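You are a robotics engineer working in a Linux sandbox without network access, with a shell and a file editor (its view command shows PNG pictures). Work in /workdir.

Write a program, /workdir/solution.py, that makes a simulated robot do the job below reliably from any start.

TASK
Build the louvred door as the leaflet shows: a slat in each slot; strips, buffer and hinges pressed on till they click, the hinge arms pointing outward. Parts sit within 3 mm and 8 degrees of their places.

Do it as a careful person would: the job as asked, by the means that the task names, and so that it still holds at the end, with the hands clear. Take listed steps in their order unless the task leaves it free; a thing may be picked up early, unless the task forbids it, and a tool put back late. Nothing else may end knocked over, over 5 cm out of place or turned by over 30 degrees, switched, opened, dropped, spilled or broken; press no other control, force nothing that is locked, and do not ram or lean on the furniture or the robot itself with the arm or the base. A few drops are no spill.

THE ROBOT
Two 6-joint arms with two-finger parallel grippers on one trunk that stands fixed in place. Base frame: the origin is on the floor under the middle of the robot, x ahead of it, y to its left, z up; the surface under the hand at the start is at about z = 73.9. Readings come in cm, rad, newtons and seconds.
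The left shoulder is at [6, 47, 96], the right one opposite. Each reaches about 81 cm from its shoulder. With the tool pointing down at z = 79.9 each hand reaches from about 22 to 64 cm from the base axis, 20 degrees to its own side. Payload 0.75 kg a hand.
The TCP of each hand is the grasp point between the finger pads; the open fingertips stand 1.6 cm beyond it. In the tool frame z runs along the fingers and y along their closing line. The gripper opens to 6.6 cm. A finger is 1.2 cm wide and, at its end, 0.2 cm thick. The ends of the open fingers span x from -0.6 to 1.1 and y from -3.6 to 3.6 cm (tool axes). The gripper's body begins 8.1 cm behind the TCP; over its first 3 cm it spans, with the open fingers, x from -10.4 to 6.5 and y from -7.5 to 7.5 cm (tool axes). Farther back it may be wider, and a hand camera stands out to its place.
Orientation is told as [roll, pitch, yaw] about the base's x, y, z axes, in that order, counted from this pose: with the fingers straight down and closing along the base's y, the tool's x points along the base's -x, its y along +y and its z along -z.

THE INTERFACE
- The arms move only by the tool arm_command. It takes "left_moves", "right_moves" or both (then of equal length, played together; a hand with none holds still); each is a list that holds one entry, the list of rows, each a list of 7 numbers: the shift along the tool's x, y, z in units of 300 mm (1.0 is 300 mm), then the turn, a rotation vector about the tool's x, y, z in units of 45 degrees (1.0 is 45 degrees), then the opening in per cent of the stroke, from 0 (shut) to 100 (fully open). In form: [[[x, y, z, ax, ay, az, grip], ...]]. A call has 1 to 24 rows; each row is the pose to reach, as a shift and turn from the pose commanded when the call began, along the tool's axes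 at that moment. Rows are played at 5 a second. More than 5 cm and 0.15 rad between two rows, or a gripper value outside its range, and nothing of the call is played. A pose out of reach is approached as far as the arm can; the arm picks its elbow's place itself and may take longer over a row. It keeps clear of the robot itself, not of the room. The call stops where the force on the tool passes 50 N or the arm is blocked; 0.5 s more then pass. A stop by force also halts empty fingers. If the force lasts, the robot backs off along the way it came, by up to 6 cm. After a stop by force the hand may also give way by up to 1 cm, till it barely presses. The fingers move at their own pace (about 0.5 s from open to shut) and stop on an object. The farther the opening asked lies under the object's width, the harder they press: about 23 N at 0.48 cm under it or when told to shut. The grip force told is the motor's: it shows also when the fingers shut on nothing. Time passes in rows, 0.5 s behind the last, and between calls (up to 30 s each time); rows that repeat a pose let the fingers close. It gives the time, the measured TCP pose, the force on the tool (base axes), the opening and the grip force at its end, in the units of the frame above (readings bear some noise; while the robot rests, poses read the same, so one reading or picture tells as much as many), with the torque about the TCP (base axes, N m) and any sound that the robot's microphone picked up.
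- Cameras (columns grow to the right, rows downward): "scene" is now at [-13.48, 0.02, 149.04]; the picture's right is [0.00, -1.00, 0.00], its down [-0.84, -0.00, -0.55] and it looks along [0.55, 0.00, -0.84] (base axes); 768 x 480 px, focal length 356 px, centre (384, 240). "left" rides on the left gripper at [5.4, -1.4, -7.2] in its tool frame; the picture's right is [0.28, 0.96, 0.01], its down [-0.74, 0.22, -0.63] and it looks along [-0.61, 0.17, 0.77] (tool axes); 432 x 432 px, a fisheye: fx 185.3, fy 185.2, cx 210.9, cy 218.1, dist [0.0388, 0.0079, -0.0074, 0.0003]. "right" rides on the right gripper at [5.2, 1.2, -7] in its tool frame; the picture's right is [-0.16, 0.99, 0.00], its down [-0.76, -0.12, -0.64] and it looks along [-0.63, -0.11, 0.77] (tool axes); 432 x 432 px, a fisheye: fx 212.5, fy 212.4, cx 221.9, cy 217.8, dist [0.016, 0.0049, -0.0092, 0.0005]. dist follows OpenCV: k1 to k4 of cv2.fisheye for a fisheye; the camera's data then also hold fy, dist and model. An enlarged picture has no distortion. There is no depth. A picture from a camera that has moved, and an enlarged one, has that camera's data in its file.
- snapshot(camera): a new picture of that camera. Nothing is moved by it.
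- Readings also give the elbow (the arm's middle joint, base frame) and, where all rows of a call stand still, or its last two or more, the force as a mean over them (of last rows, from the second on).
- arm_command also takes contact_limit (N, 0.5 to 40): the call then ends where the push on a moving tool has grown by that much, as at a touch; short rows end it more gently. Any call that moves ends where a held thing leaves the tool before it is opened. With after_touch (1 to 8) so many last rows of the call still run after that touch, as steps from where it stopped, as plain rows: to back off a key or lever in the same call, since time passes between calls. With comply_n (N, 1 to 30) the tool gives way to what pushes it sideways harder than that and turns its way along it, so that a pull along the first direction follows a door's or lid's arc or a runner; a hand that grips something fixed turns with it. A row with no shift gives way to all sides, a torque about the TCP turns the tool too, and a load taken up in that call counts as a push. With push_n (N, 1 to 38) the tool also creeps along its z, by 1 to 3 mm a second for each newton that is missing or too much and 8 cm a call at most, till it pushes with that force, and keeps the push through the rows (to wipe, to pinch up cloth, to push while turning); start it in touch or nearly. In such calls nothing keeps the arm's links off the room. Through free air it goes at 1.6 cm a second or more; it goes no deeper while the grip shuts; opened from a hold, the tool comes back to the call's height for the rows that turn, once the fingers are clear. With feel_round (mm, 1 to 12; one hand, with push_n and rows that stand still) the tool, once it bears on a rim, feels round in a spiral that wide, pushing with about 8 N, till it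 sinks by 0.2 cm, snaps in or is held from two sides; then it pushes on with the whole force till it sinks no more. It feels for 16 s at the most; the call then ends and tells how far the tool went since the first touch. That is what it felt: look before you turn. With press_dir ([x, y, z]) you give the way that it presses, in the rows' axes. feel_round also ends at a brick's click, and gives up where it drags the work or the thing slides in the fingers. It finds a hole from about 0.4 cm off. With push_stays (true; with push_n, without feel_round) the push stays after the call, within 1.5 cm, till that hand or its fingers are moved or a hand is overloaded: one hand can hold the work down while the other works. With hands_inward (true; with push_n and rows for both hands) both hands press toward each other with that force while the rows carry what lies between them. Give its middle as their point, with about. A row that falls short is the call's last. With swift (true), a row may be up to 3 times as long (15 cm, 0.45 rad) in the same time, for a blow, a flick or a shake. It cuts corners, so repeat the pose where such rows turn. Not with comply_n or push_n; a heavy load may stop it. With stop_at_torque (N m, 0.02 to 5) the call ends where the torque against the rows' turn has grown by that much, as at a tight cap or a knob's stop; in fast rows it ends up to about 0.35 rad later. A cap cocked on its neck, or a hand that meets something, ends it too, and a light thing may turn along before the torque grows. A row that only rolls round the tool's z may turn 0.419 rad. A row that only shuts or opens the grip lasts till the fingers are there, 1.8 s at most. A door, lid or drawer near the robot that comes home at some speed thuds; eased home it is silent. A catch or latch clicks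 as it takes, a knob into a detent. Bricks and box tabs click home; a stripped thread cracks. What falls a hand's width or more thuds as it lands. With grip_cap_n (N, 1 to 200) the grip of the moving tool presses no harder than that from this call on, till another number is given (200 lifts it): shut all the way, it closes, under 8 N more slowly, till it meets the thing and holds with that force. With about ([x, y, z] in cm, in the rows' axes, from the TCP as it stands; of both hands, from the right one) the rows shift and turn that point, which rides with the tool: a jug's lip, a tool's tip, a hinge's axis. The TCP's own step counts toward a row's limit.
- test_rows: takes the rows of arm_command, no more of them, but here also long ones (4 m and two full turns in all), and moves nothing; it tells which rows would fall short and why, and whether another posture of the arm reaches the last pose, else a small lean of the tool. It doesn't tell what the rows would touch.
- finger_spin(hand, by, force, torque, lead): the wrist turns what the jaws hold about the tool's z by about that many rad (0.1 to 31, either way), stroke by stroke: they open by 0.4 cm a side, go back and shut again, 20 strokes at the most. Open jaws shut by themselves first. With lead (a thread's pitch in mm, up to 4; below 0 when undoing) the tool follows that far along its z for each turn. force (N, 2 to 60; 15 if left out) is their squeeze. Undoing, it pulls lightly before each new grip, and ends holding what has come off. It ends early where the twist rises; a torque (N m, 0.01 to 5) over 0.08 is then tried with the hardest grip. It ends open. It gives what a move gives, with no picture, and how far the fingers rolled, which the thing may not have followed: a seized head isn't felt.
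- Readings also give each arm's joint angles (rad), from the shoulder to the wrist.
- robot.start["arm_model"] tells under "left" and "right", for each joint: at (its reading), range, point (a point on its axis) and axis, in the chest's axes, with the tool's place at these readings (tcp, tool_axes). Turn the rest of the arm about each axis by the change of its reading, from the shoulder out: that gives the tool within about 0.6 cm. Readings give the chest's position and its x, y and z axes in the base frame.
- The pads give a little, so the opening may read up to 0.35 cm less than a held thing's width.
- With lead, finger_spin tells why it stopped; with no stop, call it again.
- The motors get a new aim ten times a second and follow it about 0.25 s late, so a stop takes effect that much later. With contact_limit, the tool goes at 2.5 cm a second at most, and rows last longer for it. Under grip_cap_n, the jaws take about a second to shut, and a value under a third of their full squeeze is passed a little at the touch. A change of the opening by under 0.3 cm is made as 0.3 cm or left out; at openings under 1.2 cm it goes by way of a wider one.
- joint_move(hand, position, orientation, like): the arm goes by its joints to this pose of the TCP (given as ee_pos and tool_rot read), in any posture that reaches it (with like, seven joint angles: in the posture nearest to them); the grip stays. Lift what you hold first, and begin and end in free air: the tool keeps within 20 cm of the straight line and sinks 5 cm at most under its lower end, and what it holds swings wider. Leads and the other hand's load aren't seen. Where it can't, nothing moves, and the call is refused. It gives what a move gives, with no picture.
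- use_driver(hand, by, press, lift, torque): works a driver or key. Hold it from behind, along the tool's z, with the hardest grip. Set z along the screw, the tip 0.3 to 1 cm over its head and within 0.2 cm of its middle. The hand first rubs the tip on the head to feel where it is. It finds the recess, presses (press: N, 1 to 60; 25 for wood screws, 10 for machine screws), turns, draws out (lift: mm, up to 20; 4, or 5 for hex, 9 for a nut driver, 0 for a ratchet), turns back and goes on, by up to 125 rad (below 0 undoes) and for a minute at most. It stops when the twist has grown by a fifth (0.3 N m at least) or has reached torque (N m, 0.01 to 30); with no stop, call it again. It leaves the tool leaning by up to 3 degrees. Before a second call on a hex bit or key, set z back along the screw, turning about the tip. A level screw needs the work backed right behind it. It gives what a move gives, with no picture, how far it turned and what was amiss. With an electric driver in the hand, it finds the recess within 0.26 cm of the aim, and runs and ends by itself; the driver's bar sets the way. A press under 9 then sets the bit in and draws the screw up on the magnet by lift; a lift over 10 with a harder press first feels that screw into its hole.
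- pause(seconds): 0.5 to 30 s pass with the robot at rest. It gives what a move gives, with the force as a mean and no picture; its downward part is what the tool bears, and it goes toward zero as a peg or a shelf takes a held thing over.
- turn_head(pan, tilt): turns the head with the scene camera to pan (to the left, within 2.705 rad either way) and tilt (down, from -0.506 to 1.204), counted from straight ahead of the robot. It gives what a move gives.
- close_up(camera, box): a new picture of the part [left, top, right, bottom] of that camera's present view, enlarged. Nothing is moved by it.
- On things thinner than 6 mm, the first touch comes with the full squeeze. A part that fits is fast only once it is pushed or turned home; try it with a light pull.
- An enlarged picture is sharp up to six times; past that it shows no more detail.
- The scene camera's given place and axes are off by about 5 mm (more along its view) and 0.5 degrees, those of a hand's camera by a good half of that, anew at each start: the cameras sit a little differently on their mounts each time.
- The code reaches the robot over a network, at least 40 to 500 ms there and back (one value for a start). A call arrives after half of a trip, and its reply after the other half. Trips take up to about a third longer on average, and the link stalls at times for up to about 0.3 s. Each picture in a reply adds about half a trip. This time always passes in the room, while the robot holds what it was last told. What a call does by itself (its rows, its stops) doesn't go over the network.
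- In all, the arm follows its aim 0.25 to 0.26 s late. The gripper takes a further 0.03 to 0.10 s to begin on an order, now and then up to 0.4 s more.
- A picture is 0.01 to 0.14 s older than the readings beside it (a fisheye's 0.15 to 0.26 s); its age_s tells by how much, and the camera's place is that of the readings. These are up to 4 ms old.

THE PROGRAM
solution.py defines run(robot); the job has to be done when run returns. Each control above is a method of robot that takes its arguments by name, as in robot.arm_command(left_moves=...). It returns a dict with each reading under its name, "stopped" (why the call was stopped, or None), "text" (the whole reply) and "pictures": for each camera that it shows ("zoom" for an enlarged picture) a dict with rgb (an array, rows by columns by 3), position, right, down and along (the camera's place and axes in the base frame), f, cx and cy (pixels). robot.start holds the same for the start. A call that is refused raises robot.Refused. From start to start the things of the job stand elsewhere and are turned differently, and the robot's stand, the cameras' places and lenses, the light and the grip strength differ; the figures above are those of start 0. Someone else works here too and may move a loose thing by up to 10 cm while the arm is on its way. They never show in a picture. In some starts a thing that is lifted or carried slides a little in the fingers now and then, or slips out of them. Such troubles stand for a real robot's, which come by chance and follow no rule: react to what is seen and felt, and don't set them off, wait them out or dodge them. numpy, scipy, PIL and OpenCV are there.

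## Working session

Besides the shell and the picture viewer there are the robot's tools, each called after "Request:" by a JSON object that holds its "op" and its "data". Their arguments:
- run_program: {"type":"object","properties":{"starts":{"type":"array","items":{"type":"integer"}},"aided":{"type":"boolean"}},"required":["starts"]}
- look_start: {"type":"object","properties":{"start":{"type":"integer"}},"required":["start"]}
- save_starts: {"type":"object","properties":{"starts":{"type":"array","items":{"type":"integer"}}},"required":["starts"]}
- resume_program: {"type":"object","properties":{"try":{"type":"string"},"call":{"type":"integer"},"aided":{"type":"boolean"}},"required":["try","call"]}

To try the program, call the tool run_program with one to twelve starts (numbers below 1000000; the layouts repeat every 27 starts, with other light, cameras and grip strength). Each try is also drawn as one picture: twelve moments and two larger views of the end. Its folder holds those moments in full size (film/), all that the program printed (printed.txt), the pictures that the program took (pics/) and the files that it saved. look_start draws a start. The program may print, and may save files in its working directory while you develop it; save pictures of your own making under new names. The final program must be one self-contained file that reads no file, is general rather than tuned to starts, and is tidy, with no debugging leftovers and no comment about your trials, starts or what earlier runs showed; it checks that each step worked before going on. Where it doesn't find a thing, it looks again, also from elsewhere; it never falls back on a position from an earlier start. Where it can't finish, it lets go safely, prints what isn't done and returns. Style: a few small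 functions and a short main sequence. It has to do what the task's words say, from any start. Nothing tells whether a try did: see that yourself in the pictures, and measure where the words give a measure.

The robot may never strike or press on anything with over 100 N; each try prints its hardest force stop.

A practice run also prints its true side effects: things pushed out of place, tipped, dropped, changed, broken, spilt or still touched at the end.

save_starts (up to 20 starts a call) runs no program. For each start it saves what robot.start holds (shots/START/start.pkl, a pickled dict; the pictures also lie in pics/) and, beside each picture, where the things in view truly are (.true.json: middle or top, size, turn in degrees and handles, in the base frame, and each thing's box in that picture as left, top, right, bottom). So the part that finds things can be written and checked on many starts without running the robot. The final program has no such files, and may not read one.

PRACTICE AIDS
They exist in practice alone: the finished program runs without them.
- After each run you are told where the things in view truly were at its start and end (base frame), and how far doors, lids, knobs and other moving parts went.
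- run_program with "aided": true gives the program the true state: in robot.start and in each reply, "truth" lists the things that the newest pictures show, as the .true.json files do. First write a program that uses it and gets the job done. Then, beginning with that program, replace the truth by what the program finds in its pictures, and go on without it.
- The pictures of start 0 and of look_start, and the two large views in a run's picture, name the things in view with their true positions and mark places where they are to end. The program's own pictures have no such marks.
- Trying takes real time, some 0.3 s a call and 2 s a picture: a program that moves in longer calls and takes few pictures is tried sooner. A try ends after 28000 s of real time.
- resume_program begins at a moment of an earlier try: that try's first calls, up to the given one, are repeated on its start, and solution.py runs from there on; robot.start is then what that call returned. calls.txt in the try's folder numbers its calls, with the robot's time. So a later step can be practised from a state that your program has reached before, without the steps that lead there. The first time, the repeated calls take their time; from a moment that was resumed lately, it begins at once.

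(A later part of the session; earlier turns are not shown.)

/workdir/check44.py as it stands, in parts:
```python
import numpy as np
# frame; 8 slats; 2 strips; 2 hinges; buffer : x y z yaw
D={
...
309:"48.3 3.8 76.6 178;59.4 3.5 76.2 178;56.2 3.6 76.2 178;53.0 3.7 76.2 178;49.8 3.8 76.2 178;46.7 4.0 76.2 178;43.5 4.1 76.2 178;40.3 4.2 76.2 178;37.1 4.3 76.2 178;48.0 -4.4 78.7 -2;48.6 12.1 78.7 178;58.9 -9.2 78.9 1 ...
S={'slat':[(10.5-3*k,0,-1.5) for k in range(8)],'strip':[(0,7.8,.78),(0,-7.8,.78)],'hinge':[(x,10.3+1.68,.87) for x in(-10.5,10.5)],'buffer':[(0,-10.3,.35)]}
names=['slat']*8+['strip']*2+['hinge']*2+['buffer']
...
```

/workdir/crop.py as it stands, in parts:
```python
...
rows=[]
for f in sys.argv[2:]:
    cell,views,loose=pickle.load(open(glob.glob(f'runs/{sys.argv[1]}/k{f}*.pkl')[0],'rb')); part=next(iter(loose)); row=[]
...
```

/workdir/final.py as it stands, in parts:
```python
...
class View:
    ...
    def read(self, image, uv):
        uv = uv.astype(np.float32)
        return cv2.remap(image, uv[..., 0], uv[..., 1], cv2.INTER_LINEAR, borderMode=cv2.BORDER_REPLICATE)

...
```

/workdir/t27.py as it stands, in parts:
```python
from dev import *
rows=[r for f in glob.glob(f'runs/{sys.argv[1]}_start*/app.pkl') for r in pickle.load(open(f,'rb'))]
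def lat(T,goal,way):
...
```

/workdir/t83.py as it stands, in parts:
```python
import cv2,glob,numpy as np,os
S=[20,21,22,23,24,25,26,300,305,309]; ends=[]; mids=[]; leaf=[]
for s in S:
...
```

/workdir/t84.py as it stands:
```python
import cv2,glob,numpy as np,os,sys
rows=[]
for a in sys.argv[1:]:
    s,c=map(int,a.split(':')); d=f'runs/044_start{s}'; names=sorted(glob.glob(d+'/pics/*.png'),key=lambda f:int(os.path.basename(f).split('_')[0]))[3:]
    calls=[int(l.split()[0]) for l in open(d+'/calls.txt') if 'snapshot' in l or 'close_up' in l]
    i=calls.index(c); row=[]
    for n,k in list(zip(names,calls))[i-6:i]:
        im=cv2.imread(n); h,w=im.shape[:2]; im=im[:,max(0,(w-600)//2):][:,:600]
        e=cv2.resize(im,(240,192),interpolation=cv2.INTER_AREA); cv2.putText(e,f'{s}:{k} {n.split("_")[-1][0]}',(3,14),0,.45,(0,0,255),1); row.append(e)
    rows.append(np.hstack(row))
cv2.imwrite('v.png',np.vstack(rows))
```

Request:
{"op": "run_program", "data": {"starts": [400,401,402,403,404,405,406,407,408,409]}}

```text
start 400: the program ran to its end; ended at 1780 s after 1060 calls; force stops 0; side effects: none; picture: runs/046_start400/film.png
truly, at the start (base frame, cm): door frame middle [42.7, 6.9, 76.0], turned -106.0 degrees; louvre slat middle [56.5, 47.7, 76.2], turned 76.0 degrees; louvre slat middle [55.5, 44.8, 76.2], turned 76.0 degrees; louvre slat middle [54.5, 41.8, 76.2], turned 76.0 degrees; louvre slat middle [53.5, 38.9, 76.2], turned 76.0 degrees; louvre slat middle [52.5, 35.9, 76.2], turned 76.0 degrees; louvre slat middle [51.6, 33.0, 76.2], turned 76.0 degrees; louvre slat middle [50.6, 30.0, 76.2], turned 76.0 degrees; louvre slat middle [49.6, 27.1, 76.2], turned 76.0 degrees; cover strip middle [37.4, -15.1, 74.5], turned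 154.0 degrees; cover strip middle [32.9, -22.2, 74.5], turned -17.0 degrees; door hinge middle [38.1, -37.6, 75.8], turned -106.0 degrees; door hinge middle [25.5, -36.1, 75.8], turned -4.0 degrees; door buffer middle [56.4, -8.2, 74.5], turned -39.0 degrees; hinge holder middle [32.7, -29.2, 74.6], turned 76.0 degrees; slat rack middle [53.0, 37.4, 74.8], turned -108.0 degrees
truly, at the end (base frame, cm): door frame middle [40.4, 5.5, 76.0], turned -120.0 degrees; louvre slat middle [45.8, 14.9, 75.6], turned -120.0 degrees; louvre slat middle [44.3, 12.2, 75.6], turned -120.0 degrees; louvre slat middle [42.6, 9.6, 75.6], turned -120.0 degrees; louvre slat middle [41.2, 6.8, 75.6], turned 60.0 degrees; louvre slat middle [39.6, 4.1, 75.6], turned 60.0 degrees; louvre slat middle [38.1, 1.4, 75.6], turned 60.0 degrees; louvre slat middle [36.4, -1.2, 75.6], turned 60.0 degrees; louvre slat middle [34.9, -3.9, 75.6], turned 60.0 degrees; cover strip middle [33.4, 9.6, 78.1], turned -120.0 degrees; cover strip middle [47.4, 1.5, 78.1], turned 60.0 degrees; door hinge middle [56.6, 8.8, 78.2], turned -120.0 degrees; door hinge middle [45.7, -10.1, 78.2], turned -120.0 degrees; door buffer middle [31.1, 10.9, 77.6], turned 34.0 degrees; plinth clip middle [27.9, -66.0, 75.8], turned -104.0 degrees; leg plate middle [34.2, -67.6, 75.6], turned -104.0 degrees
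The door is built.

start 401: the program ran to its end; ended at 1588 s after 1053 calls; force stops 0; side effects: none; picture: runs/046_start401/film.png
truly, at the start (base frame, cm): door frame middle [48.5, -1.1, 77.0], turned -98.0 degrees; louvre slat middle [58.8, 42.9, 77.2], turned 62.0 degrees; louvre slat middle [57.4, 40.2, 77.2], turned 62.0 degrees; louvre slat middle [55.9, 37.5, 77.2], turned 62.0 degrees; louvre slat middle [54.5, 34.7, 77.2], turned 62.0 degrees; louvre slat middle [53.1, 32.0, 77.2], turned 62.0 degrees; louvre slat middle [51.6, 29.3, 77.2], turned 62.0 degrees; louvre slat middle [50.2, 26.6, 77.2], turned 62.0 degrees; louvre slat middle [48.8, 23.9, 77.2], turned 62.0 degrees; cover strip middle [58.8, -28.9, 75.6], turned 171.0 degrees; cover strip middle [50.7, -22.6, 75.6], turned 172.0 degrees; door hinge middle [44.9, -42.7, 76.9], turned 31.0 degrees; door hinge middle [64.7, -46.1, 76.9], turned 109.0 degrees; hinge holder middle [38.2, -39.7, 75.7], turned -68.0 degrees; slat rack middle [53.8, 33.4, 75.8], turned -118.0 degrees
truly, at the end (base frame, cm): door frame middle [49.1, -1.1, 77.0], turned -98.0 degrees; louvre slat middle [50.6, 9.5, 76.6], turned 82.0 degrees; louvre slat middle [50.1, 6.5, 76.6], turned 82.0 degrees; louvre slat middle [49.7, 3.5, 76.6], turned 82.0 degrees; louvre slat middle [49.2, 0.4, 76.6], turned 82.0 degrees; louvre slat middle [48.9, -2.6, 76.6], turned 82.0 degrees; louvre slat middle [48.5, -5.7, 76.6], turned 82.0 degrees; louvre slat middle [48.0, -8.7, 76.6], turned 82.0 degrees; louvre slat middle [47.5, -11.7, 76.6], turned 82.0 degrees; cover strip middle [57.0, -2.2, 79.1], turned -98.0 degrees; cover strip middle [41.2, 0.1, 79.1], turned -98.0 degrees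; door hinge middle [59.7, -13.4, 79.2], turned -99.0 degrees; door hinge middle [62.7, 7.9, 79.2], turned -97.0 degrees; door buffer middle [38.7, 0.4, 78.6], turned -164.0 degrees; hinge holder middle [38.2, -39.7, 75.7], turned -68.0 degrees; plinth clip middle [37.4, -75.8, 77.0], turned -103.0 degrees
The door is built.

start 402: the program ran to its end; ended at 1466 s after 993 calls; force stops 0; side effects: none; picture: runs/046_start402/film.png
truly, at the start (base frame, cm): door frame middle [48.0, -4.2, 75.4], turned 178.0 degrees; louvre slat middle [54.4, 34.8, 75.6], turned 99.0 degrees; louvre slat middle [54.8, 32.0, 75.6], turned 99.0 degrees; louvre slat middle [55.2, 29.2, 75.6], turned 99.0 degrees; louvre slat middle [55.7, 26.4, 75.6], turned 99.0 degrees; louvre slat middle [56.1, 23.6, 75.6], turned 99.0 degrees; louvre slat middle [56.5, 20.8, 75.6], turned 99.0 degrees; louvre slat middle [56.9, 18.0, 75.6], turned 99.0 degrees; louvre slat middle [57.3, 15.2, 75.6], turned 99.0 degrees; cover strip middle [45.1, -20.8, 74.0], turned -7.0 degrees; cover strip middle [41.5, -29.5, 74.0], turned -13.0 degrees; door hinge middle [46.2, -48.4, 74.5], turned -134.0 degrees; door hinge middle [27.3, -32.8, 74.5], turned 24.0 degrees; door buffer middle [34.5, -44.2, 74.0], turned -138.0 degrees
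truly, at the end (base frame, cm): door frame middle [47.9, -5.5, 75.4], turned -179.0 degrees; louvre slat middle [57.8, -5.5, 75.0], turned -179.0 degrees; louvre slat middle [55.0, -5.4, 75.0], turned -179.0 degrees; louvre slat middle [52.2, -5.5, 75.0], turned -179.0 degrees; louvre slat middle [49.3, -5.5, 75.0], turned -179.0 degrees; louvre slat middle [46.5, -5.5, 75.0], turned -179.0 degrees; louvre slat middle [43.6, -5.5, 75.0], turned -179.0 degrees; louvre slat middle [40.8, -5.5, 75.0], turned -179.0 degrees; louvre slat middle [37.9, -5.6, 75.0], turned -179.0 degrees; cover strip middle [47.8, 1.9, 77.3], turned 1.0 degrees; cover strip middle [48.0, -12.9, 77.3], turned -179.0 degrees; door hinge middle [38.1, -17.0, 77.4], turned -179.0 degrees; door hinge middle [58.1, -16.8, 77.4], turned -177.0 degrees; door buffer middle [47.8, 4.2, 76.9], turned -95.0 degrees; corner post middle [45.4, 76.9, 81.1], turned -91.0 degrees; hinge holder middle [42.7, -38.0, 74.1], turned -94.0 degrees
The door is built.

start 403: the program ran to its end; ended at 1602 s after 1106 calls; force stops 0; side effects: none; picture: runs/046_start403/film.png
truly, at the start (base frame, cm): door frame middle [51.0, -3.4, 76.5], turned -102.0 degrees; louvre slat middle [65.3, 39.9, 76.7], turned 61.0 degrees; louvre slat middle [63.8, 37.3, 76.7], turned 61.0 degrees; louvre slat middle [62.4, 34.7, 76.7], turned 61.0 degrees; louvre slat middle [60.9, 32.1, 76.7], turned 61.0 degrees; louvre slat middle [59.4, 29.5, 76.7], turned 61.0 degrees; louvre slat middle [58.0, 26.9, 76.7], turned 61.0 degrees; louvre slat middle [56.5, 24.2, 76.7], turned 61.0 degrees; louvre slat middle [55.0, 21.6, 76.7], turned 61.0 degrees; cover strip middle [47.3, -23.5, 75.1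], turned -13.0 degrees; cover strip middle [45.3, -27.9, 75.1], turned -7.0 degrees; door hinge middle [68.6, -39.1, 75.6], turned -102.0 degrees; door hinge middle [30.9, -36.3, 77.0], turned -101.0 degrees; door buffer middle [51.3, -39.8, 75.1], turned -38.0 degrees; hinge holder middle [35.2, -37.2, 75.2], turned -101.0 degrees; corner post middle [61.6, 77.6, 81.6], turned -106.0 degrees
truly, at the end (base frame, cm): door frame middle [51.3, -3.2, 76.5], turned -103.0 degrees; louvre slat middle [53.7, 7.0, 76.1], turned 77.0 degrees; louvre slat middle [53.0, 4.1, 76.1], turned 77.0 degrees; louvre slat middle [52.3, 1.2, 76.1], turned 77.0 degrees; louvre slat middle [51.6, -1.8, 76.1], turned 77.0 degrees; louvre slat middle [51.0, -4.7, 76.1], turned 77.0 degrees; louvre slat middle [50.3, -7.6, 76.1], turned 77.0 degrees; louvre slat middle [49.6, -10.6, 76.1], turned 77.0 degrees; louvre slat middle [48.9, -13.5, 76.1], turned 77.0 degrees; cover strip middle [43.7, -1.5, 78.5], turned 77.0 degrees; cover strip middle [58.9, -4.9, 78.5], turned 77.0 degrees; door hinge middle [65.3, 4.4, 78.7], turned -102.0 degrees; door hinge middle [60.7, -16.1, 78.7], turned -103.0 degrees; door buffer middle [41.3, -0.9, 78.1], turned -155.0 degrees; plinth clip middle [34.4, -72.3, 76.5], turned -104.0 degrees; hinge holder middle [35.4, -37.1, 75.2], turned -101.0 degrees
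The door is built.

start 404: the program ran to its end; ended at 1775 s after 1145 calls; force stops 0; side effects: none; picture: runs/046_start404/film.png
truly, at the start (base frame, cm): door frame middle [39.2, -4.9, 75.5], turned -5.0 degrees; louvre slat middle [51.8, 41.6, 75.7], turned 86.0 degrees; louvre slat middle [51.9, 38.3, 75.7], turned 89.0 degrees; louvre slat middle [51.9, 35.1, 75.7], turned 86.0 degrees; louvre slat middle [51.9, 31.9, 75.7], turned 89.0 degrees; louvre slat middle [52.0, 28.7, 75.7], turned 84.0 degrees; louvre slat middle [52.0, 25.4, 75.7], turned 86.0 degrees; louvre slat middle [52.0, 22.2, 75.7], turned 86.0 degrees; louvre slat middle [52.0, 19.0, 75.7], turned 84.0 degrees; cover strip middle [41.8, -21.7, 74.0], turned -8.0 degrees; cover strip middle [54.3, -28.9, 74.0], turned 175.0 degrees; door hinge middle [27.2, -32.4, 75.3], turned 173.0 degrees; door hinge middle [59.7, -43.6, 75.3], turned -122.0 degrees; door buffer middle [45.0, -45.3, 73.9], turned -142.0 degrees; hinge holder middle [37.7, -37.0, 74.0], turned -94.0 degrees; slat rack middle [51.9, 30.3, 74.2], turned -90.0 degrees
truly, at the end (base frame, cm): door frame middle [40.7, -1.0, 75.5], turned -19.0 degrees; louvre slat middle [30.1, 2.7, 75.0], turned -19.0 degrees; louvre slat middle [33.2, 1.6, 75.0], turned 161.0 degrees; louvre slat middle [36.2, 0.5, 75.0], turned 161.0 degrees; louvre slat middle [39.3, -0.5, 75.0], turned 161.0 degrees; louvre slat middle [42.3, -1.5, 75.0], turned 161.0 degrees; louvre slat middle [45.3, -2.7, 75.0], turned 161.0 degrees; louvre slat middle [48.4, -3.8, 75.0], turned 161.0 degrees; louvre slat middle [51.4, -4.8, 75.0], turned 161.0 degrees; cover strip middle [38.0, -8.9, 77.6], turned 161.0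 degrees; cover strip middle [43.5, 6.9, 77.6], turned -19.0 degrees; door hinge middle [34.4, 14.8, 77.8], turned -21.0 degrees; door hinge middle [55.7, 7.3, 77.8], turned -20.0 degrees; door buffer middle [37.1, -11.5, 77.1], turned -88.0 degrees; corner post middle [42.4, 77.8, 81.1], turned -89.0 degrees; hinge holder middle [37.7, -37.0, 74.0], turned -94.0 degrees
The door is built.

start 405: the program ran to its end; ended at 1622 s after 995 calls; force stops 0; side effects: none; picture: runs/046_start405/film.png
truly, at the start (base frame, cm): door frame middle [45.3, -2.9, 76.2], turned -101.0 degrees; louvre slat middle [59.4, 41.9, 76.4], turned 0.0 degrees; louvre slat middle [58.7, 38.8, 76.4], turned 0.0 degrees; louvre slat middle [58.0, 35.8, 76.4], turned 0.0 degrees; louvre slat middle [57.3, 32.8, 76.4], turned 0.0 degrees; louvre slat middle [56.6, 29.8, 76.4], turned 0.0 degrees; louvre slat middle [55.9, 26.7, 76.4], turned 0.0 degrees; louvre slat middle [55.3, 23.7, 76.4], turned 0.0 degrees; louvre slat middle [54.6, 20.7, 76.4], turned 0.0 degrees; cover strip middle [39.6, -25.6, 74.7], turned -4.0 degrees; cover strip middle [60.9, -25.3, 74.7], turned -90.0 degrees; door hinge middle [49.4, -43.8, 75.4], turned 124.0 degrees; door hinge middle [33.1, -43.4, 76.0], turned 67.0 degrees; door buffer middle [40.3, -43.0, 74.7], turned -177.0 degrees; hinge holder middle [42.4, -34.7, 74.8], turned -97.0 degrees; leaflet middle [76.7, -11.6, 87.2], turned -100.0 degrees
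truly, at the end (base frame, cm): door frame middle [45.7, -2.5, 76.2], turned -101.0 degrees; louvre slat middle [47.8, 8.1, 75.8], turned 79.0 degrees; louvre slat middle [47.1, 5.1, 75.8], turned 79.0 degrees; louvre slat middle [46.6, 2.0, 75.8], turned 79.0 degrees; louvre slat middle [46.0, -1.0, 75.8], turned 79.0 degrees; louvre slat middle [45.4, -4.1, 75.8], turned 79.0 degrees; louvre slat middle [44.8, -7.1, 75.8], turned 79.0 degrees; louvre slat middle [44.4, -10.2, 75.8], turned 79.0 degrees; louvre slat middle [43.7, -13.2, 75.8], turned 79.0 degrees; cover strip middle [37.8, -1.0, 78.3], turned -100.0 degrees; cover strip middle [53.7, -4.0, 78.3], turned -101.0 degrees; door hinge middle [59.9, 5.8, 78.4], turned -101.0 degrees; door hinge middle [55.9, -15.4, 78.4], turned -100.0 degrees; door buffer middle [35.3, -0.5, 77.8], turned -169.0 degrees; corner post middle [37.6, 80.3, 82.2], turned -96.0 degrees; plinth clip middle [40.4, -73.9, 76.1], turned -95.0 degrees
The door is built.

start 406: the program ran to its end; ended at 1646 s after 1012 calls; force stops 1, the hardest at 55 N; side effects: none; picture: runs/046_start406/film.png
truly, at the start (base frame, cm): door frame middle [39.7, 12.3, 76.3], turned 0.0 degrees; louvre slat middle [37.9, 53.1, 76.5], turned 100.0 degrees; louvre slat middle [38.4, 50.1, 76.5], turned 100.0 degrees; louvre slat middle [38.9, 47.2, 76.5], turned 100.0 degrees; louvre slat middle [39.4, 44.3, 76.5], turned 100.0 degrees; louvre slat middle [39.9, 41.4, 76.5], turned 100.0 degrees; louvre slat middle [40.5, 38.5, 76.5], turned 100.0 degrees; louvre slat middle [41.0, 35.6, 76.5], turned 100.0 degrees; louvre slat middle [41.5, 32.6, 76.5], turned 100.0 degrees; cover strip middle [43.2,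 -12.4, 74.9], turned 0.0 degrees; cover strip middle [41.3, -34.8, 74.9], turned -178.0 degrees; door hinge middle [70.3, -20.5, 76.2], turned -125.0 degrees; door hinge middle [50.0, -5.2, 75.4], turned -58.0 degrees; door buffer middle [35.5, -3.1, 74.9], turned 112.0 degrees; slat rack middle [39.7, 42.8, 75.1], turned -80.0 degrees; hinge holder middle [40.9, -28.7, 75.0], turned -87.0 degrees
truly, at the end (base frame, cm): door frame middle [38.1, 15.2, 76.3], turned 13.0 degrees; louvre slat middle [28.1, 12.8, 75.9], turned 13.0 degrees; louvre slat middle [30.9, 13.6, 75.9], turned 13.0 degrees; louvre slat middle [33.8, 14.2, 75.9], turned 13.0 degrees; louvre slat middle [36.7, 14.9, 75.9], turned 13.0 degrees; louvre slat middle [39.6, 15.6, 75.9], turned 13.0 degrees; louvre slat middle [42.5, 16.2, 75.9], turned 13.0 degrees; louvre slat middle [48.2, 17.6, 75.9], turned 13.0 degrees; louvre slat middle [45.3, 17.0, 75.9], turned 13.0 degrees; cover strip middle [39.9, 7.7, 78.3], turned 13.0 degrees; cover strip middle [36.3, 22.7, 78.3], turned -167.0 degrees; door hinge middle [45.5, 29.1, 78.4], turned 12.0 degrees; door hinge middle [25.3, 24.3, 78.4], turned 13.0 degrees; door buffer middle [40.5, 5.3, 77.9], turned -104.0 degrees; cupboard top middle [38.1, 70.5, 77.5], turned 171.0 degrees; slat rack middle [39.7, 42.9, 75.1], turned -80.0 degrees
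The door is built.

start 407: the program ran to its end; ended at 1836 s after 1145 calls; force stops 0; side effects: none; picture: runs/046_start407/film.png
truly, at the start (base frame, cm): door frame middle [44.5, -3.1, 77.3], turned -87.0 degrees; louvre slat middle [31.9, 42.9, 77.5], turned 122.0 degrees; louvre slat middle [33.6, 40.1, 77.5], turned 122.0 degrees; louvre slat middle [35.3, 37.4, 77.5], turned 122.0 degrees; louvre slat middle [37.0, 34.7, 77.5], turned 122.0 degrees; louvre slat middle [38.7, 32.0, 77.5], turned 122.0 degrees; louvre slat middle [40.4, 29.3, 77.5], turned 122.0 degrees; louvre slat middle [42.1, 26.5, 77.5], turned 122.0 degrees; louvre slat middle [43.8, 23.8, 77.5], turned 122.0 degrees; cover strip middle [47.5, -26.1, 75.8], turned 0.0 degrees; cover strip middle [45.9, -45.7, 75.8], turned -1.0 degrees; door hinge middle [69.5, -34.6, 77.1], turned -86.0 degrees; door hinge middle [51.2, -31.5, 76.5], turned -92.0 degrees; door buffer middle [33.8, -30.8, 75.7], turned 35.0 degrees; hinge holder middle [46.8, -37.3, 75.8], turned -86.0 degrees; slat rack middle [37.9, 33.3, 76.0], turned -58.0 degrees
truly, at the end (base frame, cm): door frame middle [44.7, -2.9, 77.3], turned -87.0 degrees; louvre slat middle [44.2, 8.3, 76.8], turned 93.0 degrees; louvre slat middle [44.2, 5.1, 76.8], turned 93.0 degrees; louvre slat middle [44.4, 1.9, 76.8], turned 93.0 degrees; louvre slat middle [44.6, -1.3, 76.8], turned 93.0 degrees; louvre slat middle [44.7, -4.5, 76.8], turned 93.0 degrees; louvre slat middle [44.8, -7.7, 76.8], turned 93.0 degrees; louvre slat middle [45.1, -10.9, 76.8], turned 93.0 degrees; louvre slat middle [45.1, -14.2, 76.8], turned 93.0 degrees; cover strip middle [36.3, -3.3, 79.4], turned 93.0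 degrees; cover strip middle [53.0, -2.5, 79.4], turned -87.0 degrees; door hinge middle [57.9, -13.5, 79.6], turned -87.0 degrees; door hinge middle [56.9, 8.9, 79.6], turned -87.0 degrees; door buffer middle [33.7, -3.4, 78.9], turned -114.0 degrees; corner post middle [29.9, 75.6, 82.2], turned -73.0 degrees; cupboard top middle [38.3, 61.1, 78.2], turned -173.0 degrees
The door is built.

start 408: the program ran to its end; ended at 1767 s after 1223 calls; force stops 0; side effects: none; picture: runs/046_start408/film.png
truly, at the start (base frame, cm): door frame middle [38.6, 0.6, 77.0], turned -16.0 degrees; louvre slat middle [36.1, 35.6, 77.2], turned 81.0 degrees; louvre slat middle [37.4, 33.1, 77.2], turned 81.0 degrees; louvre slat middle [38.7, 30.6, 77.2], turned 81.0 degrees; louvre slat middle [39.9, 28.1, 77.2], turned 81.0 degrees; louvre slat middle [41.2, 25.6, 77.2], turned 81.0 degrees; louvre slat middle [42.4, 23.1, 77.2], turned 81.0 degrees; louvre slat middle [43.7, 20.5, 77.2], turned 81.0 degrees; louvre slat middle [45.0, 18.0, 77.2], turned 81.0 degrees; cover strip middle [32.3, -19.9, 75.7], turned -10.0 degrees; cover strip middle [32.1, -27.4, 75.7], turned -21.0 degrees; door hinge middle [39.4, -45.4, 76.9], turned -50.0 degrees; door hinge middle [49.0, -40.9, 76.9], turned -166.0 degrees; door buffer middle [35.6, -15.2, 75.7], turned -98.0 degrees; hinge holder middle [29.0, -37.2, 75.7], turned -99.0 degrees; slat rack middle [40.5, 26.8, 75.9], turned -63.0 degrees
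truly, at the end (base frame, cm): door frame middle [39.0, -1.1, 77.0], turned -29.0 degrees; louvre slat middle [30.4, 3.7, 76.6], turned 151.0 degrees; louvre slat middle [32.8, 2.3, 76.6], turned 151.0 degrees; louvre slat middle [35.3, 0.9, 76.6], turned 151.0 degrees; louvre slat middle [37.7, -0.5, 76.6], turned 151.0 degrees; louvre slat middle [40.2, -1.8, 76.6], turned 151.0 degrees; louvre slat middle [42.6, -3.2, 76.6], turned 151.0 degrees; louvre slat middle [45.1, -4.6, 76.6], turned 151.0 degrees; louvre slat middle [47.5, -5.9, 76.6], turned 151.0 degrees; cover strip middle [35.4, -7.4, 78.9], turned 150.0 degrees; cover strip middle [42.5, 5.3, 78.9], turned -29.0 degrees; door hinge middle [53.0, 3.9, 79.0], turned -29.0 degrees; door hinge middle [35.9, 13.5, 79.0], turned -30.0 degrees; door buffer middle [34.2, -9.5, 78.5], turned -77.0 degrees; hinge holder middle [29.0, -37.2, 75.7], turned -99.0 degrees; plinth clip middle [27.4, -74.3, 77.0], turned -99.0 degrees
The door is built.

start 409: the program ran to its end; ended at 1495 s after 1086 calls; force stops 0; side effects: none; picture: runs/046_start409/film.png
truly, at the start (base frame, cm): door frame middle [41.4, -1.5, 77.1], turned 7.0 degrees; louvre slat middle [23.5, 42.1, 77.3], turned 101.0 degrees; louvre slat middle [25.4, 40.0, 77.3], turned 101.0 degrees; louvre slat middle [27.4, 37.8, 77.3], turned 101.0 degrees; louvre slat middle [29.3, 35.7, 77.3], turned 101.0 degrees; louvre slat middle [31.3, 33.5, 77.3], turned 101.0 degrees; louvre slat middle [33.2, 31.4, 77.3], turned 101.0 degrees; louvre slat middle [35.2, 29.2, 77.3], turned 101.0 degrees; louvre slat middle [37.1, 27.1, 77.3], turned 101.0 degrees; cover strip middle [43.3, -21.1, 75.7], turned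 12.0 degrees; cover strip middle [45.1, -28.9, 75.7], turned -172.0 degrees; door hinge middle [64.9, -23.2, 76.9], turned -87.0 degrees; door hinge middle [40.2, -46.4, 76.9], turned 109.0 degrees; door buffer middle [67.6, -38.5, 75.7], turned -22.0 degrees; hinge holder middle [46.8, -36.2, 75.8], turned -79.0 degrees; slat rack middle [30.3, 34.6, 75.9], turned -48.0 degrees
truly, at the end (base frame, cm): door frame middle [39.7, 1.6, 77.1], turned 26.0 degrees; louvre slat middle [30.6, -2.7, 76.7], turned 26.0 degrees; louvre slat middle [33.2, -1.5, 76.7], turned 26.0 degrees; louvre slat middle [35.8, -0.2, 76.7], turned 26.0 degrees; louvre slat middle [38.4, 1.0, 76.7], turned 26.0 degrees; louvre slat middle [41.1, 2.2, 76.7], turned 26.0 degrees; louvre slat middle [43.6, 3.6, 76.7], turned 26.0 degrees; louvre slat middle [46.3, 4.8, 76.7], turned 26.0 degrees; louvre slat middle [48.9, 6.1, 76.7], turned 26.0 degrees; cover strip middle [43.0, -5.2, 79.0], turned -154.0 degrees; cover strip middle [36.4, 8.4, 79.0], turned -154.0 degrees; door hinge middle [43.9, 16.5, 79.2], turned 26.0 degrees; door hinge middle [25.5, 7.6, 79.2], turned 27.0 degrees; door buffer middle [44.1, -7.4, 78.6], turned -103.0 degrees; board rest middle [29.7, 61.0, 75.6], turned -93.0 degrees; cupboard top middle [32.9, 66.6, 78.1], turned -180.0 degrees
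The door is built.
```

```bash
cd /workdir && python - <<'E'
import re
s=open('check44.py').read()
D='''D={
400:"40.4 5.5 76.0 -120;45.8 14.9 75.6 -120;44.3 12.2 75.6 -120;42.6 9.6 75.6 -120;41.2 6.8 75.6 60;39.6 4.1 75.6 60;38.1 1.4 75.6 60;36.4 -1.2 75.6 60;34.9 -3.9 75.6 60;33.4 9.6 78.1 -120;47.4 1.5 78.1 60;56.6 8.8 78.2 -120;45.7 -10.1 78.2 -120;31.1 10.9 77.6 0",
401:"49.1 -1.1 77.0 -98;50.6 9.5 76.6 82;50.1 6.5 76.6 82;49.7 3.5 76.6 82;49.2 0.4 76.6 82;48.9 -2.6 76.6 82;48.5 -5.7 76.6 82;48.0 -8.7 76.6 82;47.5 -11.7 76.6 82;57.0 -2.2 79.1 -98;41.2 0.1 79.1 -98;59.7 -13.4 79.2 -99;62.7 7.9 79.2 -97;38.7 0.4 78.6 0",
402:"47.9 -5.5 75.4 -179;57.8 -5.5 75.0 -179;55.0 -5.4 75.0 -179;52.2 -5.5 75.0 -179;49.3 -5.5 75.0 -179;46.5 -5.5 75.0 -179;43.6 -5.5 75.0 -179;40.8 -5.5 75.0 -179;37.9 -5.6 75.0 -179;47.8 1.9 77.3 1;48.0 -12.9 77.3 -179;38.1 -17.0 77.4 -179;58.1 -16.8 77.4 -177;47.8 4.2 76.9 0",
403:"51.3 -3.2 76.5 -103;53.7 7.0 76.1 77;53.0 4.1 76.1 77;52.3 1.2 76.1 77;51.6 -1.8 76.1 77;51.0 -4.7 76.1 77;50.3 -7.6 76.1 77;49.6 -10.6 76.1 77;48.9 -13.5 76.1 77;43.7 -1.5 78.5 77;58.9 -4.9 78.5 77;65.3 4.4 78.7 -102;60.7 -16.1 78.7 -103;41.3 -0.9 78.1 0",
404:"40.7 -1.0 75.5 -19;30.1 2.7 75.0 -19;33.2 1.6 75.0 161;36.2 0.5 75.0 161;39.3 -0.5 75.0 161;42.3 -1.5 75.0 161;45.3 -2.7 75.0 161;48.4 -3.8 75.0 161;51.4 -4.8 75.0 161;38.0 -8.9 77.6 161;43.5 6.9 77.6 -19;34.4 14.8 77.8 -21;55.7 7.3 77.8 -20;37.1 -11.5 77.1 0",
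405:"45.7 -2.5 76.2 -101;47.8 8.1 75.8 79;47.1 5.1 75.8 79;46.6 2.0 75.8 79;46.0 -1.0 75.8 79;45.4 -4.1 75.8 79;44.8 -7.1 75.8 79;44.4 -10.2 75.8 79;43.7 -13.2 75.8 79;37.8 -1.0 78.3 -100;53.7 -4.0 78.3 -101;59.9 5.8 78.4 -101;55.9 -15.4 78.4 -100;35.3 -0.5 77.8 0",
406:"38.1 15.2 76.3 13;28.1 12.8 75.9 13;30.9 13.6 75.9 13;33.8 14.2 75.9 13;36.7 14.9 75.9 13;39.6 15.6 75.9 13;42.5 16.2 75.9 13;48.2 17.6 75.9 13;45.3 17.0 75.9 13;39.9 7.7 78.3 13;36.3 22.7 78.3 -167;45.5 29.1 78.4 12;25.3 24.3 78.4 13;40.5 5.3 77.9 0",
407:"44.7 -2.9 77.3 -87;44.2 8.3 76.8 93;44.2 5.1 76.8 93;44.4 1.9 76.8 93;44.6 -1.3 76.8 93;44.7 -4.5 76.8 93;44.8 -7.7 76.8 93;45.1 -10.9 76.8 93;45.1 -14.2 76.8 93;36.3 -3.3 79.4 93;53.0 -2.5 79.4 -87;57.9 -13.5 79.6 -87;56.9 8.9 79.6 -87;33.7 -3.4 78.9 0",
408:"39.0 -1.1 77.0 -29;30.4 3.7 76.6 151;32.8 2.3 76.6 151;35.3 0.9 76.6 151;37.7 -0.5 76.6 151;40.2 -1.8 76.6 151;42.6 -3.2 76.6 151;45.1 -4.6 76.6 151;47.5 -5.9 76.6 151;35.4 -7.4 78.9 150;42.5 5.3 78.9 -29;53.0 3.9 79.0 -29;35.9 13.5 79.0 -30;34.2 -9.5 78.5 0",
409:"39.7 1.6 77.1 26;30.6 -2.7 76.7 26;33.2 -1.5 76.7 26;35.8 -0.2 76.7 26;38.4 1.0 76.7 26;41.1 2.2 76.7 26;43.6 3.6 76.7 26;46.3 4.8 76.7 26;48.9 6.1 76.7 26;43.0 -5.2 79.0 -154;36.4 8.4 79.0 -154;43.9 16.5 79.2 26;25.5 7.6 79.2 27;44.1 -7.4 78.6 0"}
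'''
open('check46.py','w').write('import numpy as np\n'+D+s[s.index("S={'slat'"):])
t=open('t83.py').read().replace('[20,21,22,23,24,25,26,300,305,309]','list(map(int,sys.argv[2:]))').replace("import cv2,","import sys,cv2,").replace("runs/044_start","runs/{sys.argv[1]}_start")
open('t83.py','w').write(t)
t=open('t84.py').read().replace('sys.argv[1:]','sys.argv[2:]').replace("runs/044_start","runs/{sys.argv[1]}_start")
open('t84.py','w').write(t)
E
python check46.py; python t83.py 046 $(seq 400 409)
```

```text
400 seats 13 {'slat': 1.7, 'strip': 0.8, 'hinge': 1.1, 'buffer': 1.0} mm; yaw 0
401 seats 13 {'slat': 1.5, 'strip': 1.2, 'hinge': 1.3, 'buffer': 0.4} mm; yaw 1.0
402 seats 13 {'slat': 2.1, 'strip': 0.4, 'hinge': 1.4, 'buffer': 1.0} mm; yaw 2.0
403 seats 13 {'slat': 1.2, 'strip': 0.6, 'hinge': 1.5, 'buffer': 0.8} mm; yaw 1.0
404 seats 13 {'slat': 2.6, 'strip': 0.8, 'hinge': 2.5, 'buffer': 0.7} mm; yaw 2.0
405 seats 13 {'slat': 2.2, 'strip': 1.1, 'hinge': 1.7, 'buffer': 0.5} mm; yaw 1.0
406 seats 13 {'slat': 1.7, 'strip': 0.9, 'hinge': 1.2, 'buffer': 1.4} mm; yaw 1.0
407 seats 13 {'slat': 2.7, 'strip': 0.7, 'hinge': 2.3, 'buffer': 1.0} mm; yaw 0
408 seats 13 {'slat': 1.6, 'strip': 1.1, 'hinge': 1.1, 'buffer': 1.5} mm; yaw 1.0
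409 seats 13 {'slat': 1.9, 'strip': 0.3, 'hinge': 1.9, 'buffer': 0.6} mm; yaw 1.0
400 332 329 ['4', '52', '939']
401 324 321 ['4', '52', '877']
402 299 296 ['4', '52', '669']
403 341 338 ['4', '53']
404 347 344 ['4', '51', '73', '327']
405 302 299 ['4', '52']
406 311 308 ['4', '52', '74', '95']
407 346 343 ['4', '52', '852']
408 380 377 ['4', '52', '75', '915']
409 357 354 ['4', '54', '77', '898']
```

View /workdir/v.png

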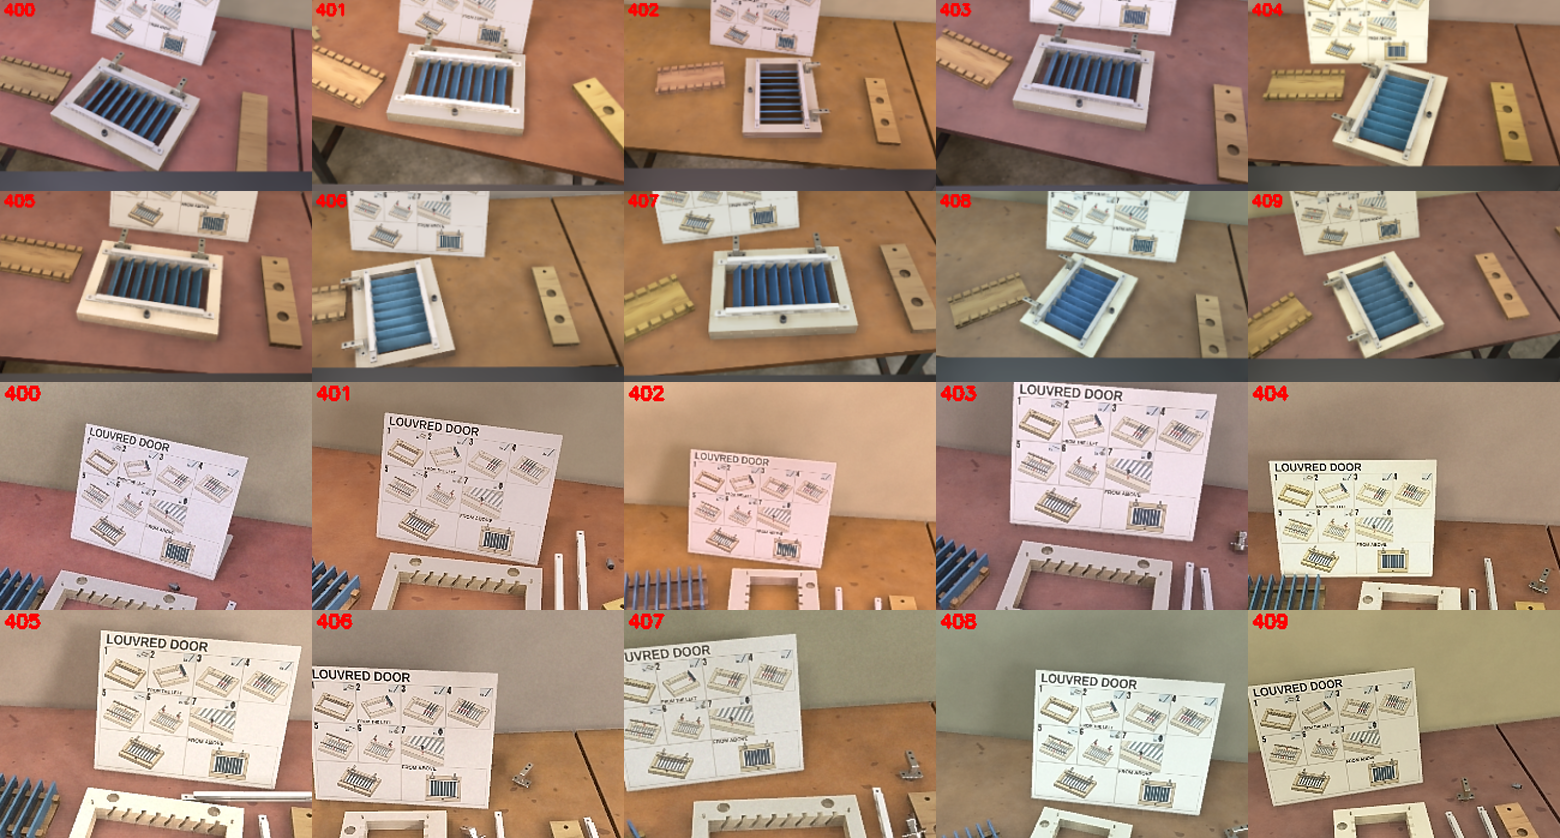

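View /workdir/a.png

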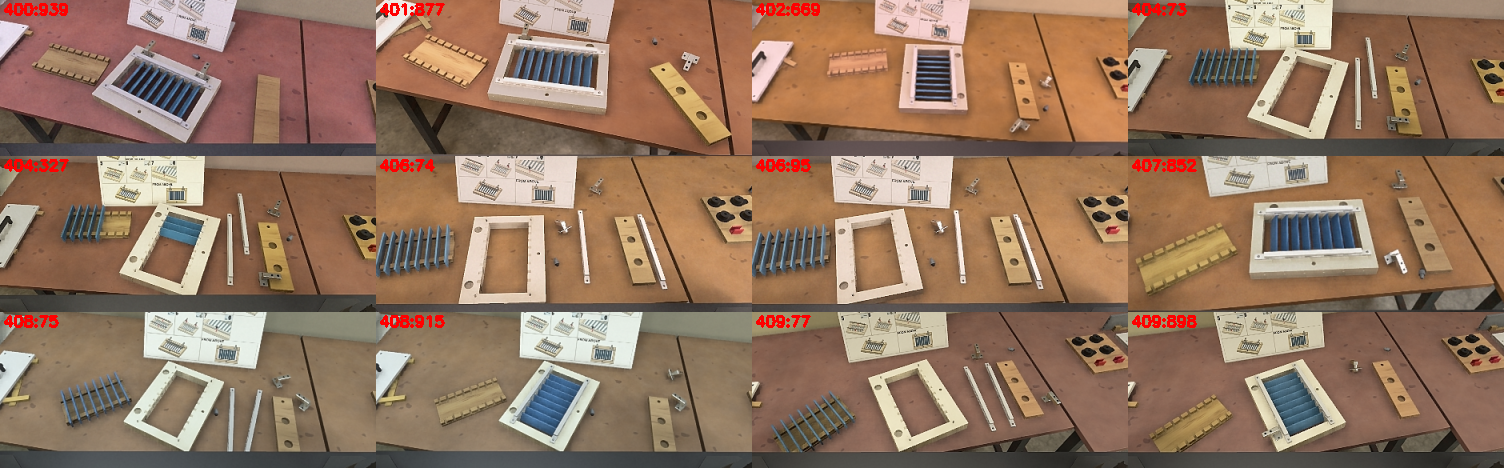

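```bash
cd /workdir && python t84.py 046 400:939 401:877 402:669 404:327 406:95 407:852 408:915 409:898; cp v.png v46.png; for a in 400:939 401:877 402:669 404:327 406:74 406:95 407:852 408:915 409:898; do s=${a%:*}; c=${a#*:}; echo -n "$a  "; awk -v c=$c '$1>=c-22 && $1<=c {printf "%s ", substr($4,1,1)}' runs/046_start$s/calls.txt; echo; done; grep -v -E "^[0-9]+ [0-9.]+ s (arm_command|snapshot|close_up|pause|turn_head)$" runs/046_start406/calls.txt | head; ls runs/046_start406
```

```text
400:939  c a p s a p s a a a p s c a a a a a a a a a s 
401:877  a a a a a a p s p s c a a a a a a a a a a a s 
402:669  a p s a a p s a a p s c a a a a a a a a a a s 
404:327  p s p s c a a a a a p s c a a a a a a a a a s 
406:74  s c c c c c c a a p s c a a a a a a a a a a s 
406:95  a s c c c c c c a a p s c a a a a a a a a a s 
407:852  a p s a a a p s c a a a a a a p s c a a a a s 
408:915  a a a a a a a a c a p s a p s a a p s c a a s 
409:898  s p s c a a a a p s p s c a a a a a a a a a s 
calls.txt
film
film.png
pics
printed.txt
solution.py
```

View /workdir/v46.png

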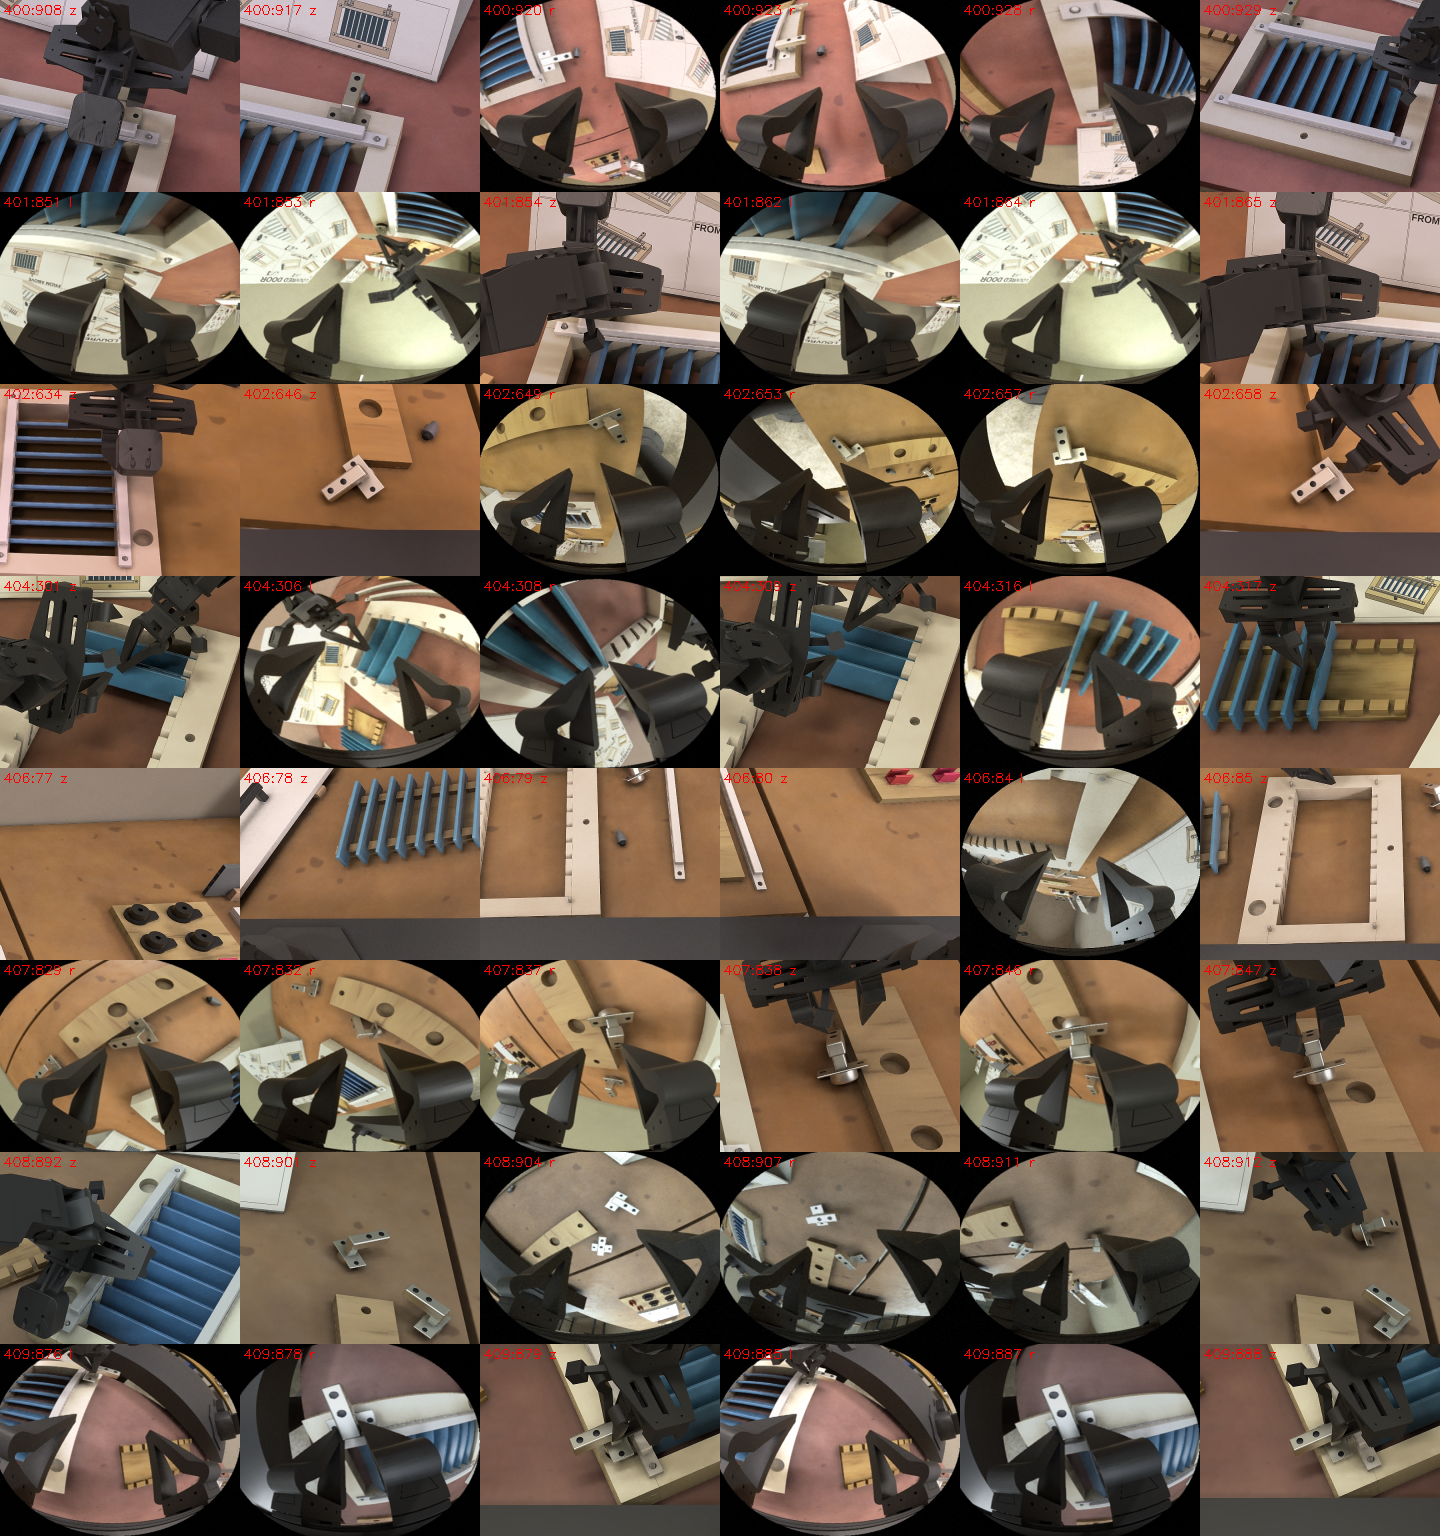

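```bash
cd /workdir && for a in 401:877 402:669 404:327 407:852 409:898 406:74 406:95; do s=${a%:*}; c=${a#*:}; echo -n "$a  "; awk -v c=$c '$1>=c-13 && $1<=c {printf "%s%s:%.1f ", substr($4,1,1),$1,$2-t} {t=$2}' runs/046_start$s/calls.txt; echo; done; head -5 runs/046_start406/calls.txt; awk '{printf "%s", substr($4,1,1)} NR%100==0 {print " " NR}' runs/046_start406/calls.txt; echo; cat sol_dev.py
```

```text
401:877  s864:0.1 c865:0.1 a866:2.7 a867:1.2 a868:1.2 a869:1.2 a870:2.0 a871:2.3 a872:2.2 a873:4.6 a874:1.2 a875:4.7 a876:1.3 s877:0.1 
402:669  p656:1.1 s657:0.0 c658:0.1 a659:2.0 a660:1.4 a661:1.6 a662:1.0 a663:1.3 a664:1.4 a665:2.3 a666:1.2 a667:1.4 a668:2.8 s669:0.1 
404:327  a314:1.2 p315:1.2 s316:0.1 c317:0.2 a318:2.0 a319:1.6 a320:1.7 a321:1.2 a322:1.5 a323:2.7 a324:1.2 a325:1.5 a326:3.5 s327:0.1 
407:852  a839:2.2 a840:1.7 a841:1.5 a842:1.7 a843:1.5 a844:2.4 p845:1.2 s846:0.3 c847:0.4 a848:3.1 a849:1.3 a850:1.5 a851:3.6 s852:0.2 
409:898  s885:0.1 p886:1.1 s887:0.1 c888:0.1 a889:2.0 a890:1.2 a891:1.1 a892:2.0 a893:2.2 a894:2.5 a895:4.4 a896:4.7 a897:1.2 s898:0.1 
406:74  p61:1.2 s62:0.2 c63:0.2 a64:2.1 a65:1.7 a66:1.8 a67:1.5 a68:1.5 a69:1.9 a70:2.3 a71:1.0 a72:2.0 a73:4.1 s74:0.2 
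406:95  a82:4.1 p83:1.2 s84:0.2 c85:0.3 a86:2.3 a87:1.9 a88:1.5 a89:1.1 a90:1.5 a91:2.7 a92:2.3 a93:1.9 a94:4.2 s95:0.2 
1 1.3 s turn_head
2 3.8 s arm_command
3 8.3 s arm_command
4 8.5 s snapshot
5 8.8 s close_up
taascccccccapsapsapsapsapsapsaapsapsapsapsapsapsaacsccccccaapscaaaaaaaaaasccccccaapscaaaaaaaaasccccc 100
caaapscaaaaaapscaaaaapspscaapspscaaaaapspscaaapspscaaaapscaaaaaapscaaaaapspscaapspscaaaaaaaapspscaaa 200
pspscaaaapscaaaaaapscaaaaaapspscaapspscaaaaaaapspscaaapspscaaaapscaaaaaapscaaaaaapspscaapspscaaaaaps 300
pscaaapspscaaaapscaaaaaapscaaaaapspscaapspscaaaaapspscaaapspscaaaaapscaaaaaapscaaaaaapspscaapspscaaa 400
aapspscaaapspscaaaaapscaaaaaapscaaaaapspscaapspscaaaaaapspscaaapspscaaaapscaaaaaaapscaaaaapspscaapsp 500
scaaaaapspscaaapspscaaacapsapsaaapscaaaaaapscaaaaapspscaapspscaaaaapspscaaaaaaaacapsapsaapscaaaaaaps 600
caaapspscaaaaaapspscaaaaaaapspscaapspscaaaapspscaaaaaaacaapsapsaaapscaaaaaapscaaaapspscaaaaaapspscaa 700
aapspscaaaaaapspscaaaaaapspscaaaaaapspscaaaaaaapspscaapspscaaaapspscaaaaaaaaacaapsapsaaapscaaaaaapsc 800
aaaapspscaaaaaapspscaaaaaaapspscaaaaaapspscaaaaaapspscaaaaaapspscaaaaaaapspscaapspscaaaapspscaaaaaaa 900
aaacapsapsaapscaaaaaapscaaaaaapspscaapspscaaapspscaapspscaapspscaaaaapspscaaaaaaaaaaaaaaapspscaaaaaa 1000
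aaaaaaaaaaaa
import sys; sys.path.insert(0,'/workdir')
import dev
def run(robot): dev.dev_run(robot)
```

```bash
cd /workdir
cmp solution.py bak/final_046.py; rm -rf runs/044_*/pics; sync
```

```text
(no output)
```

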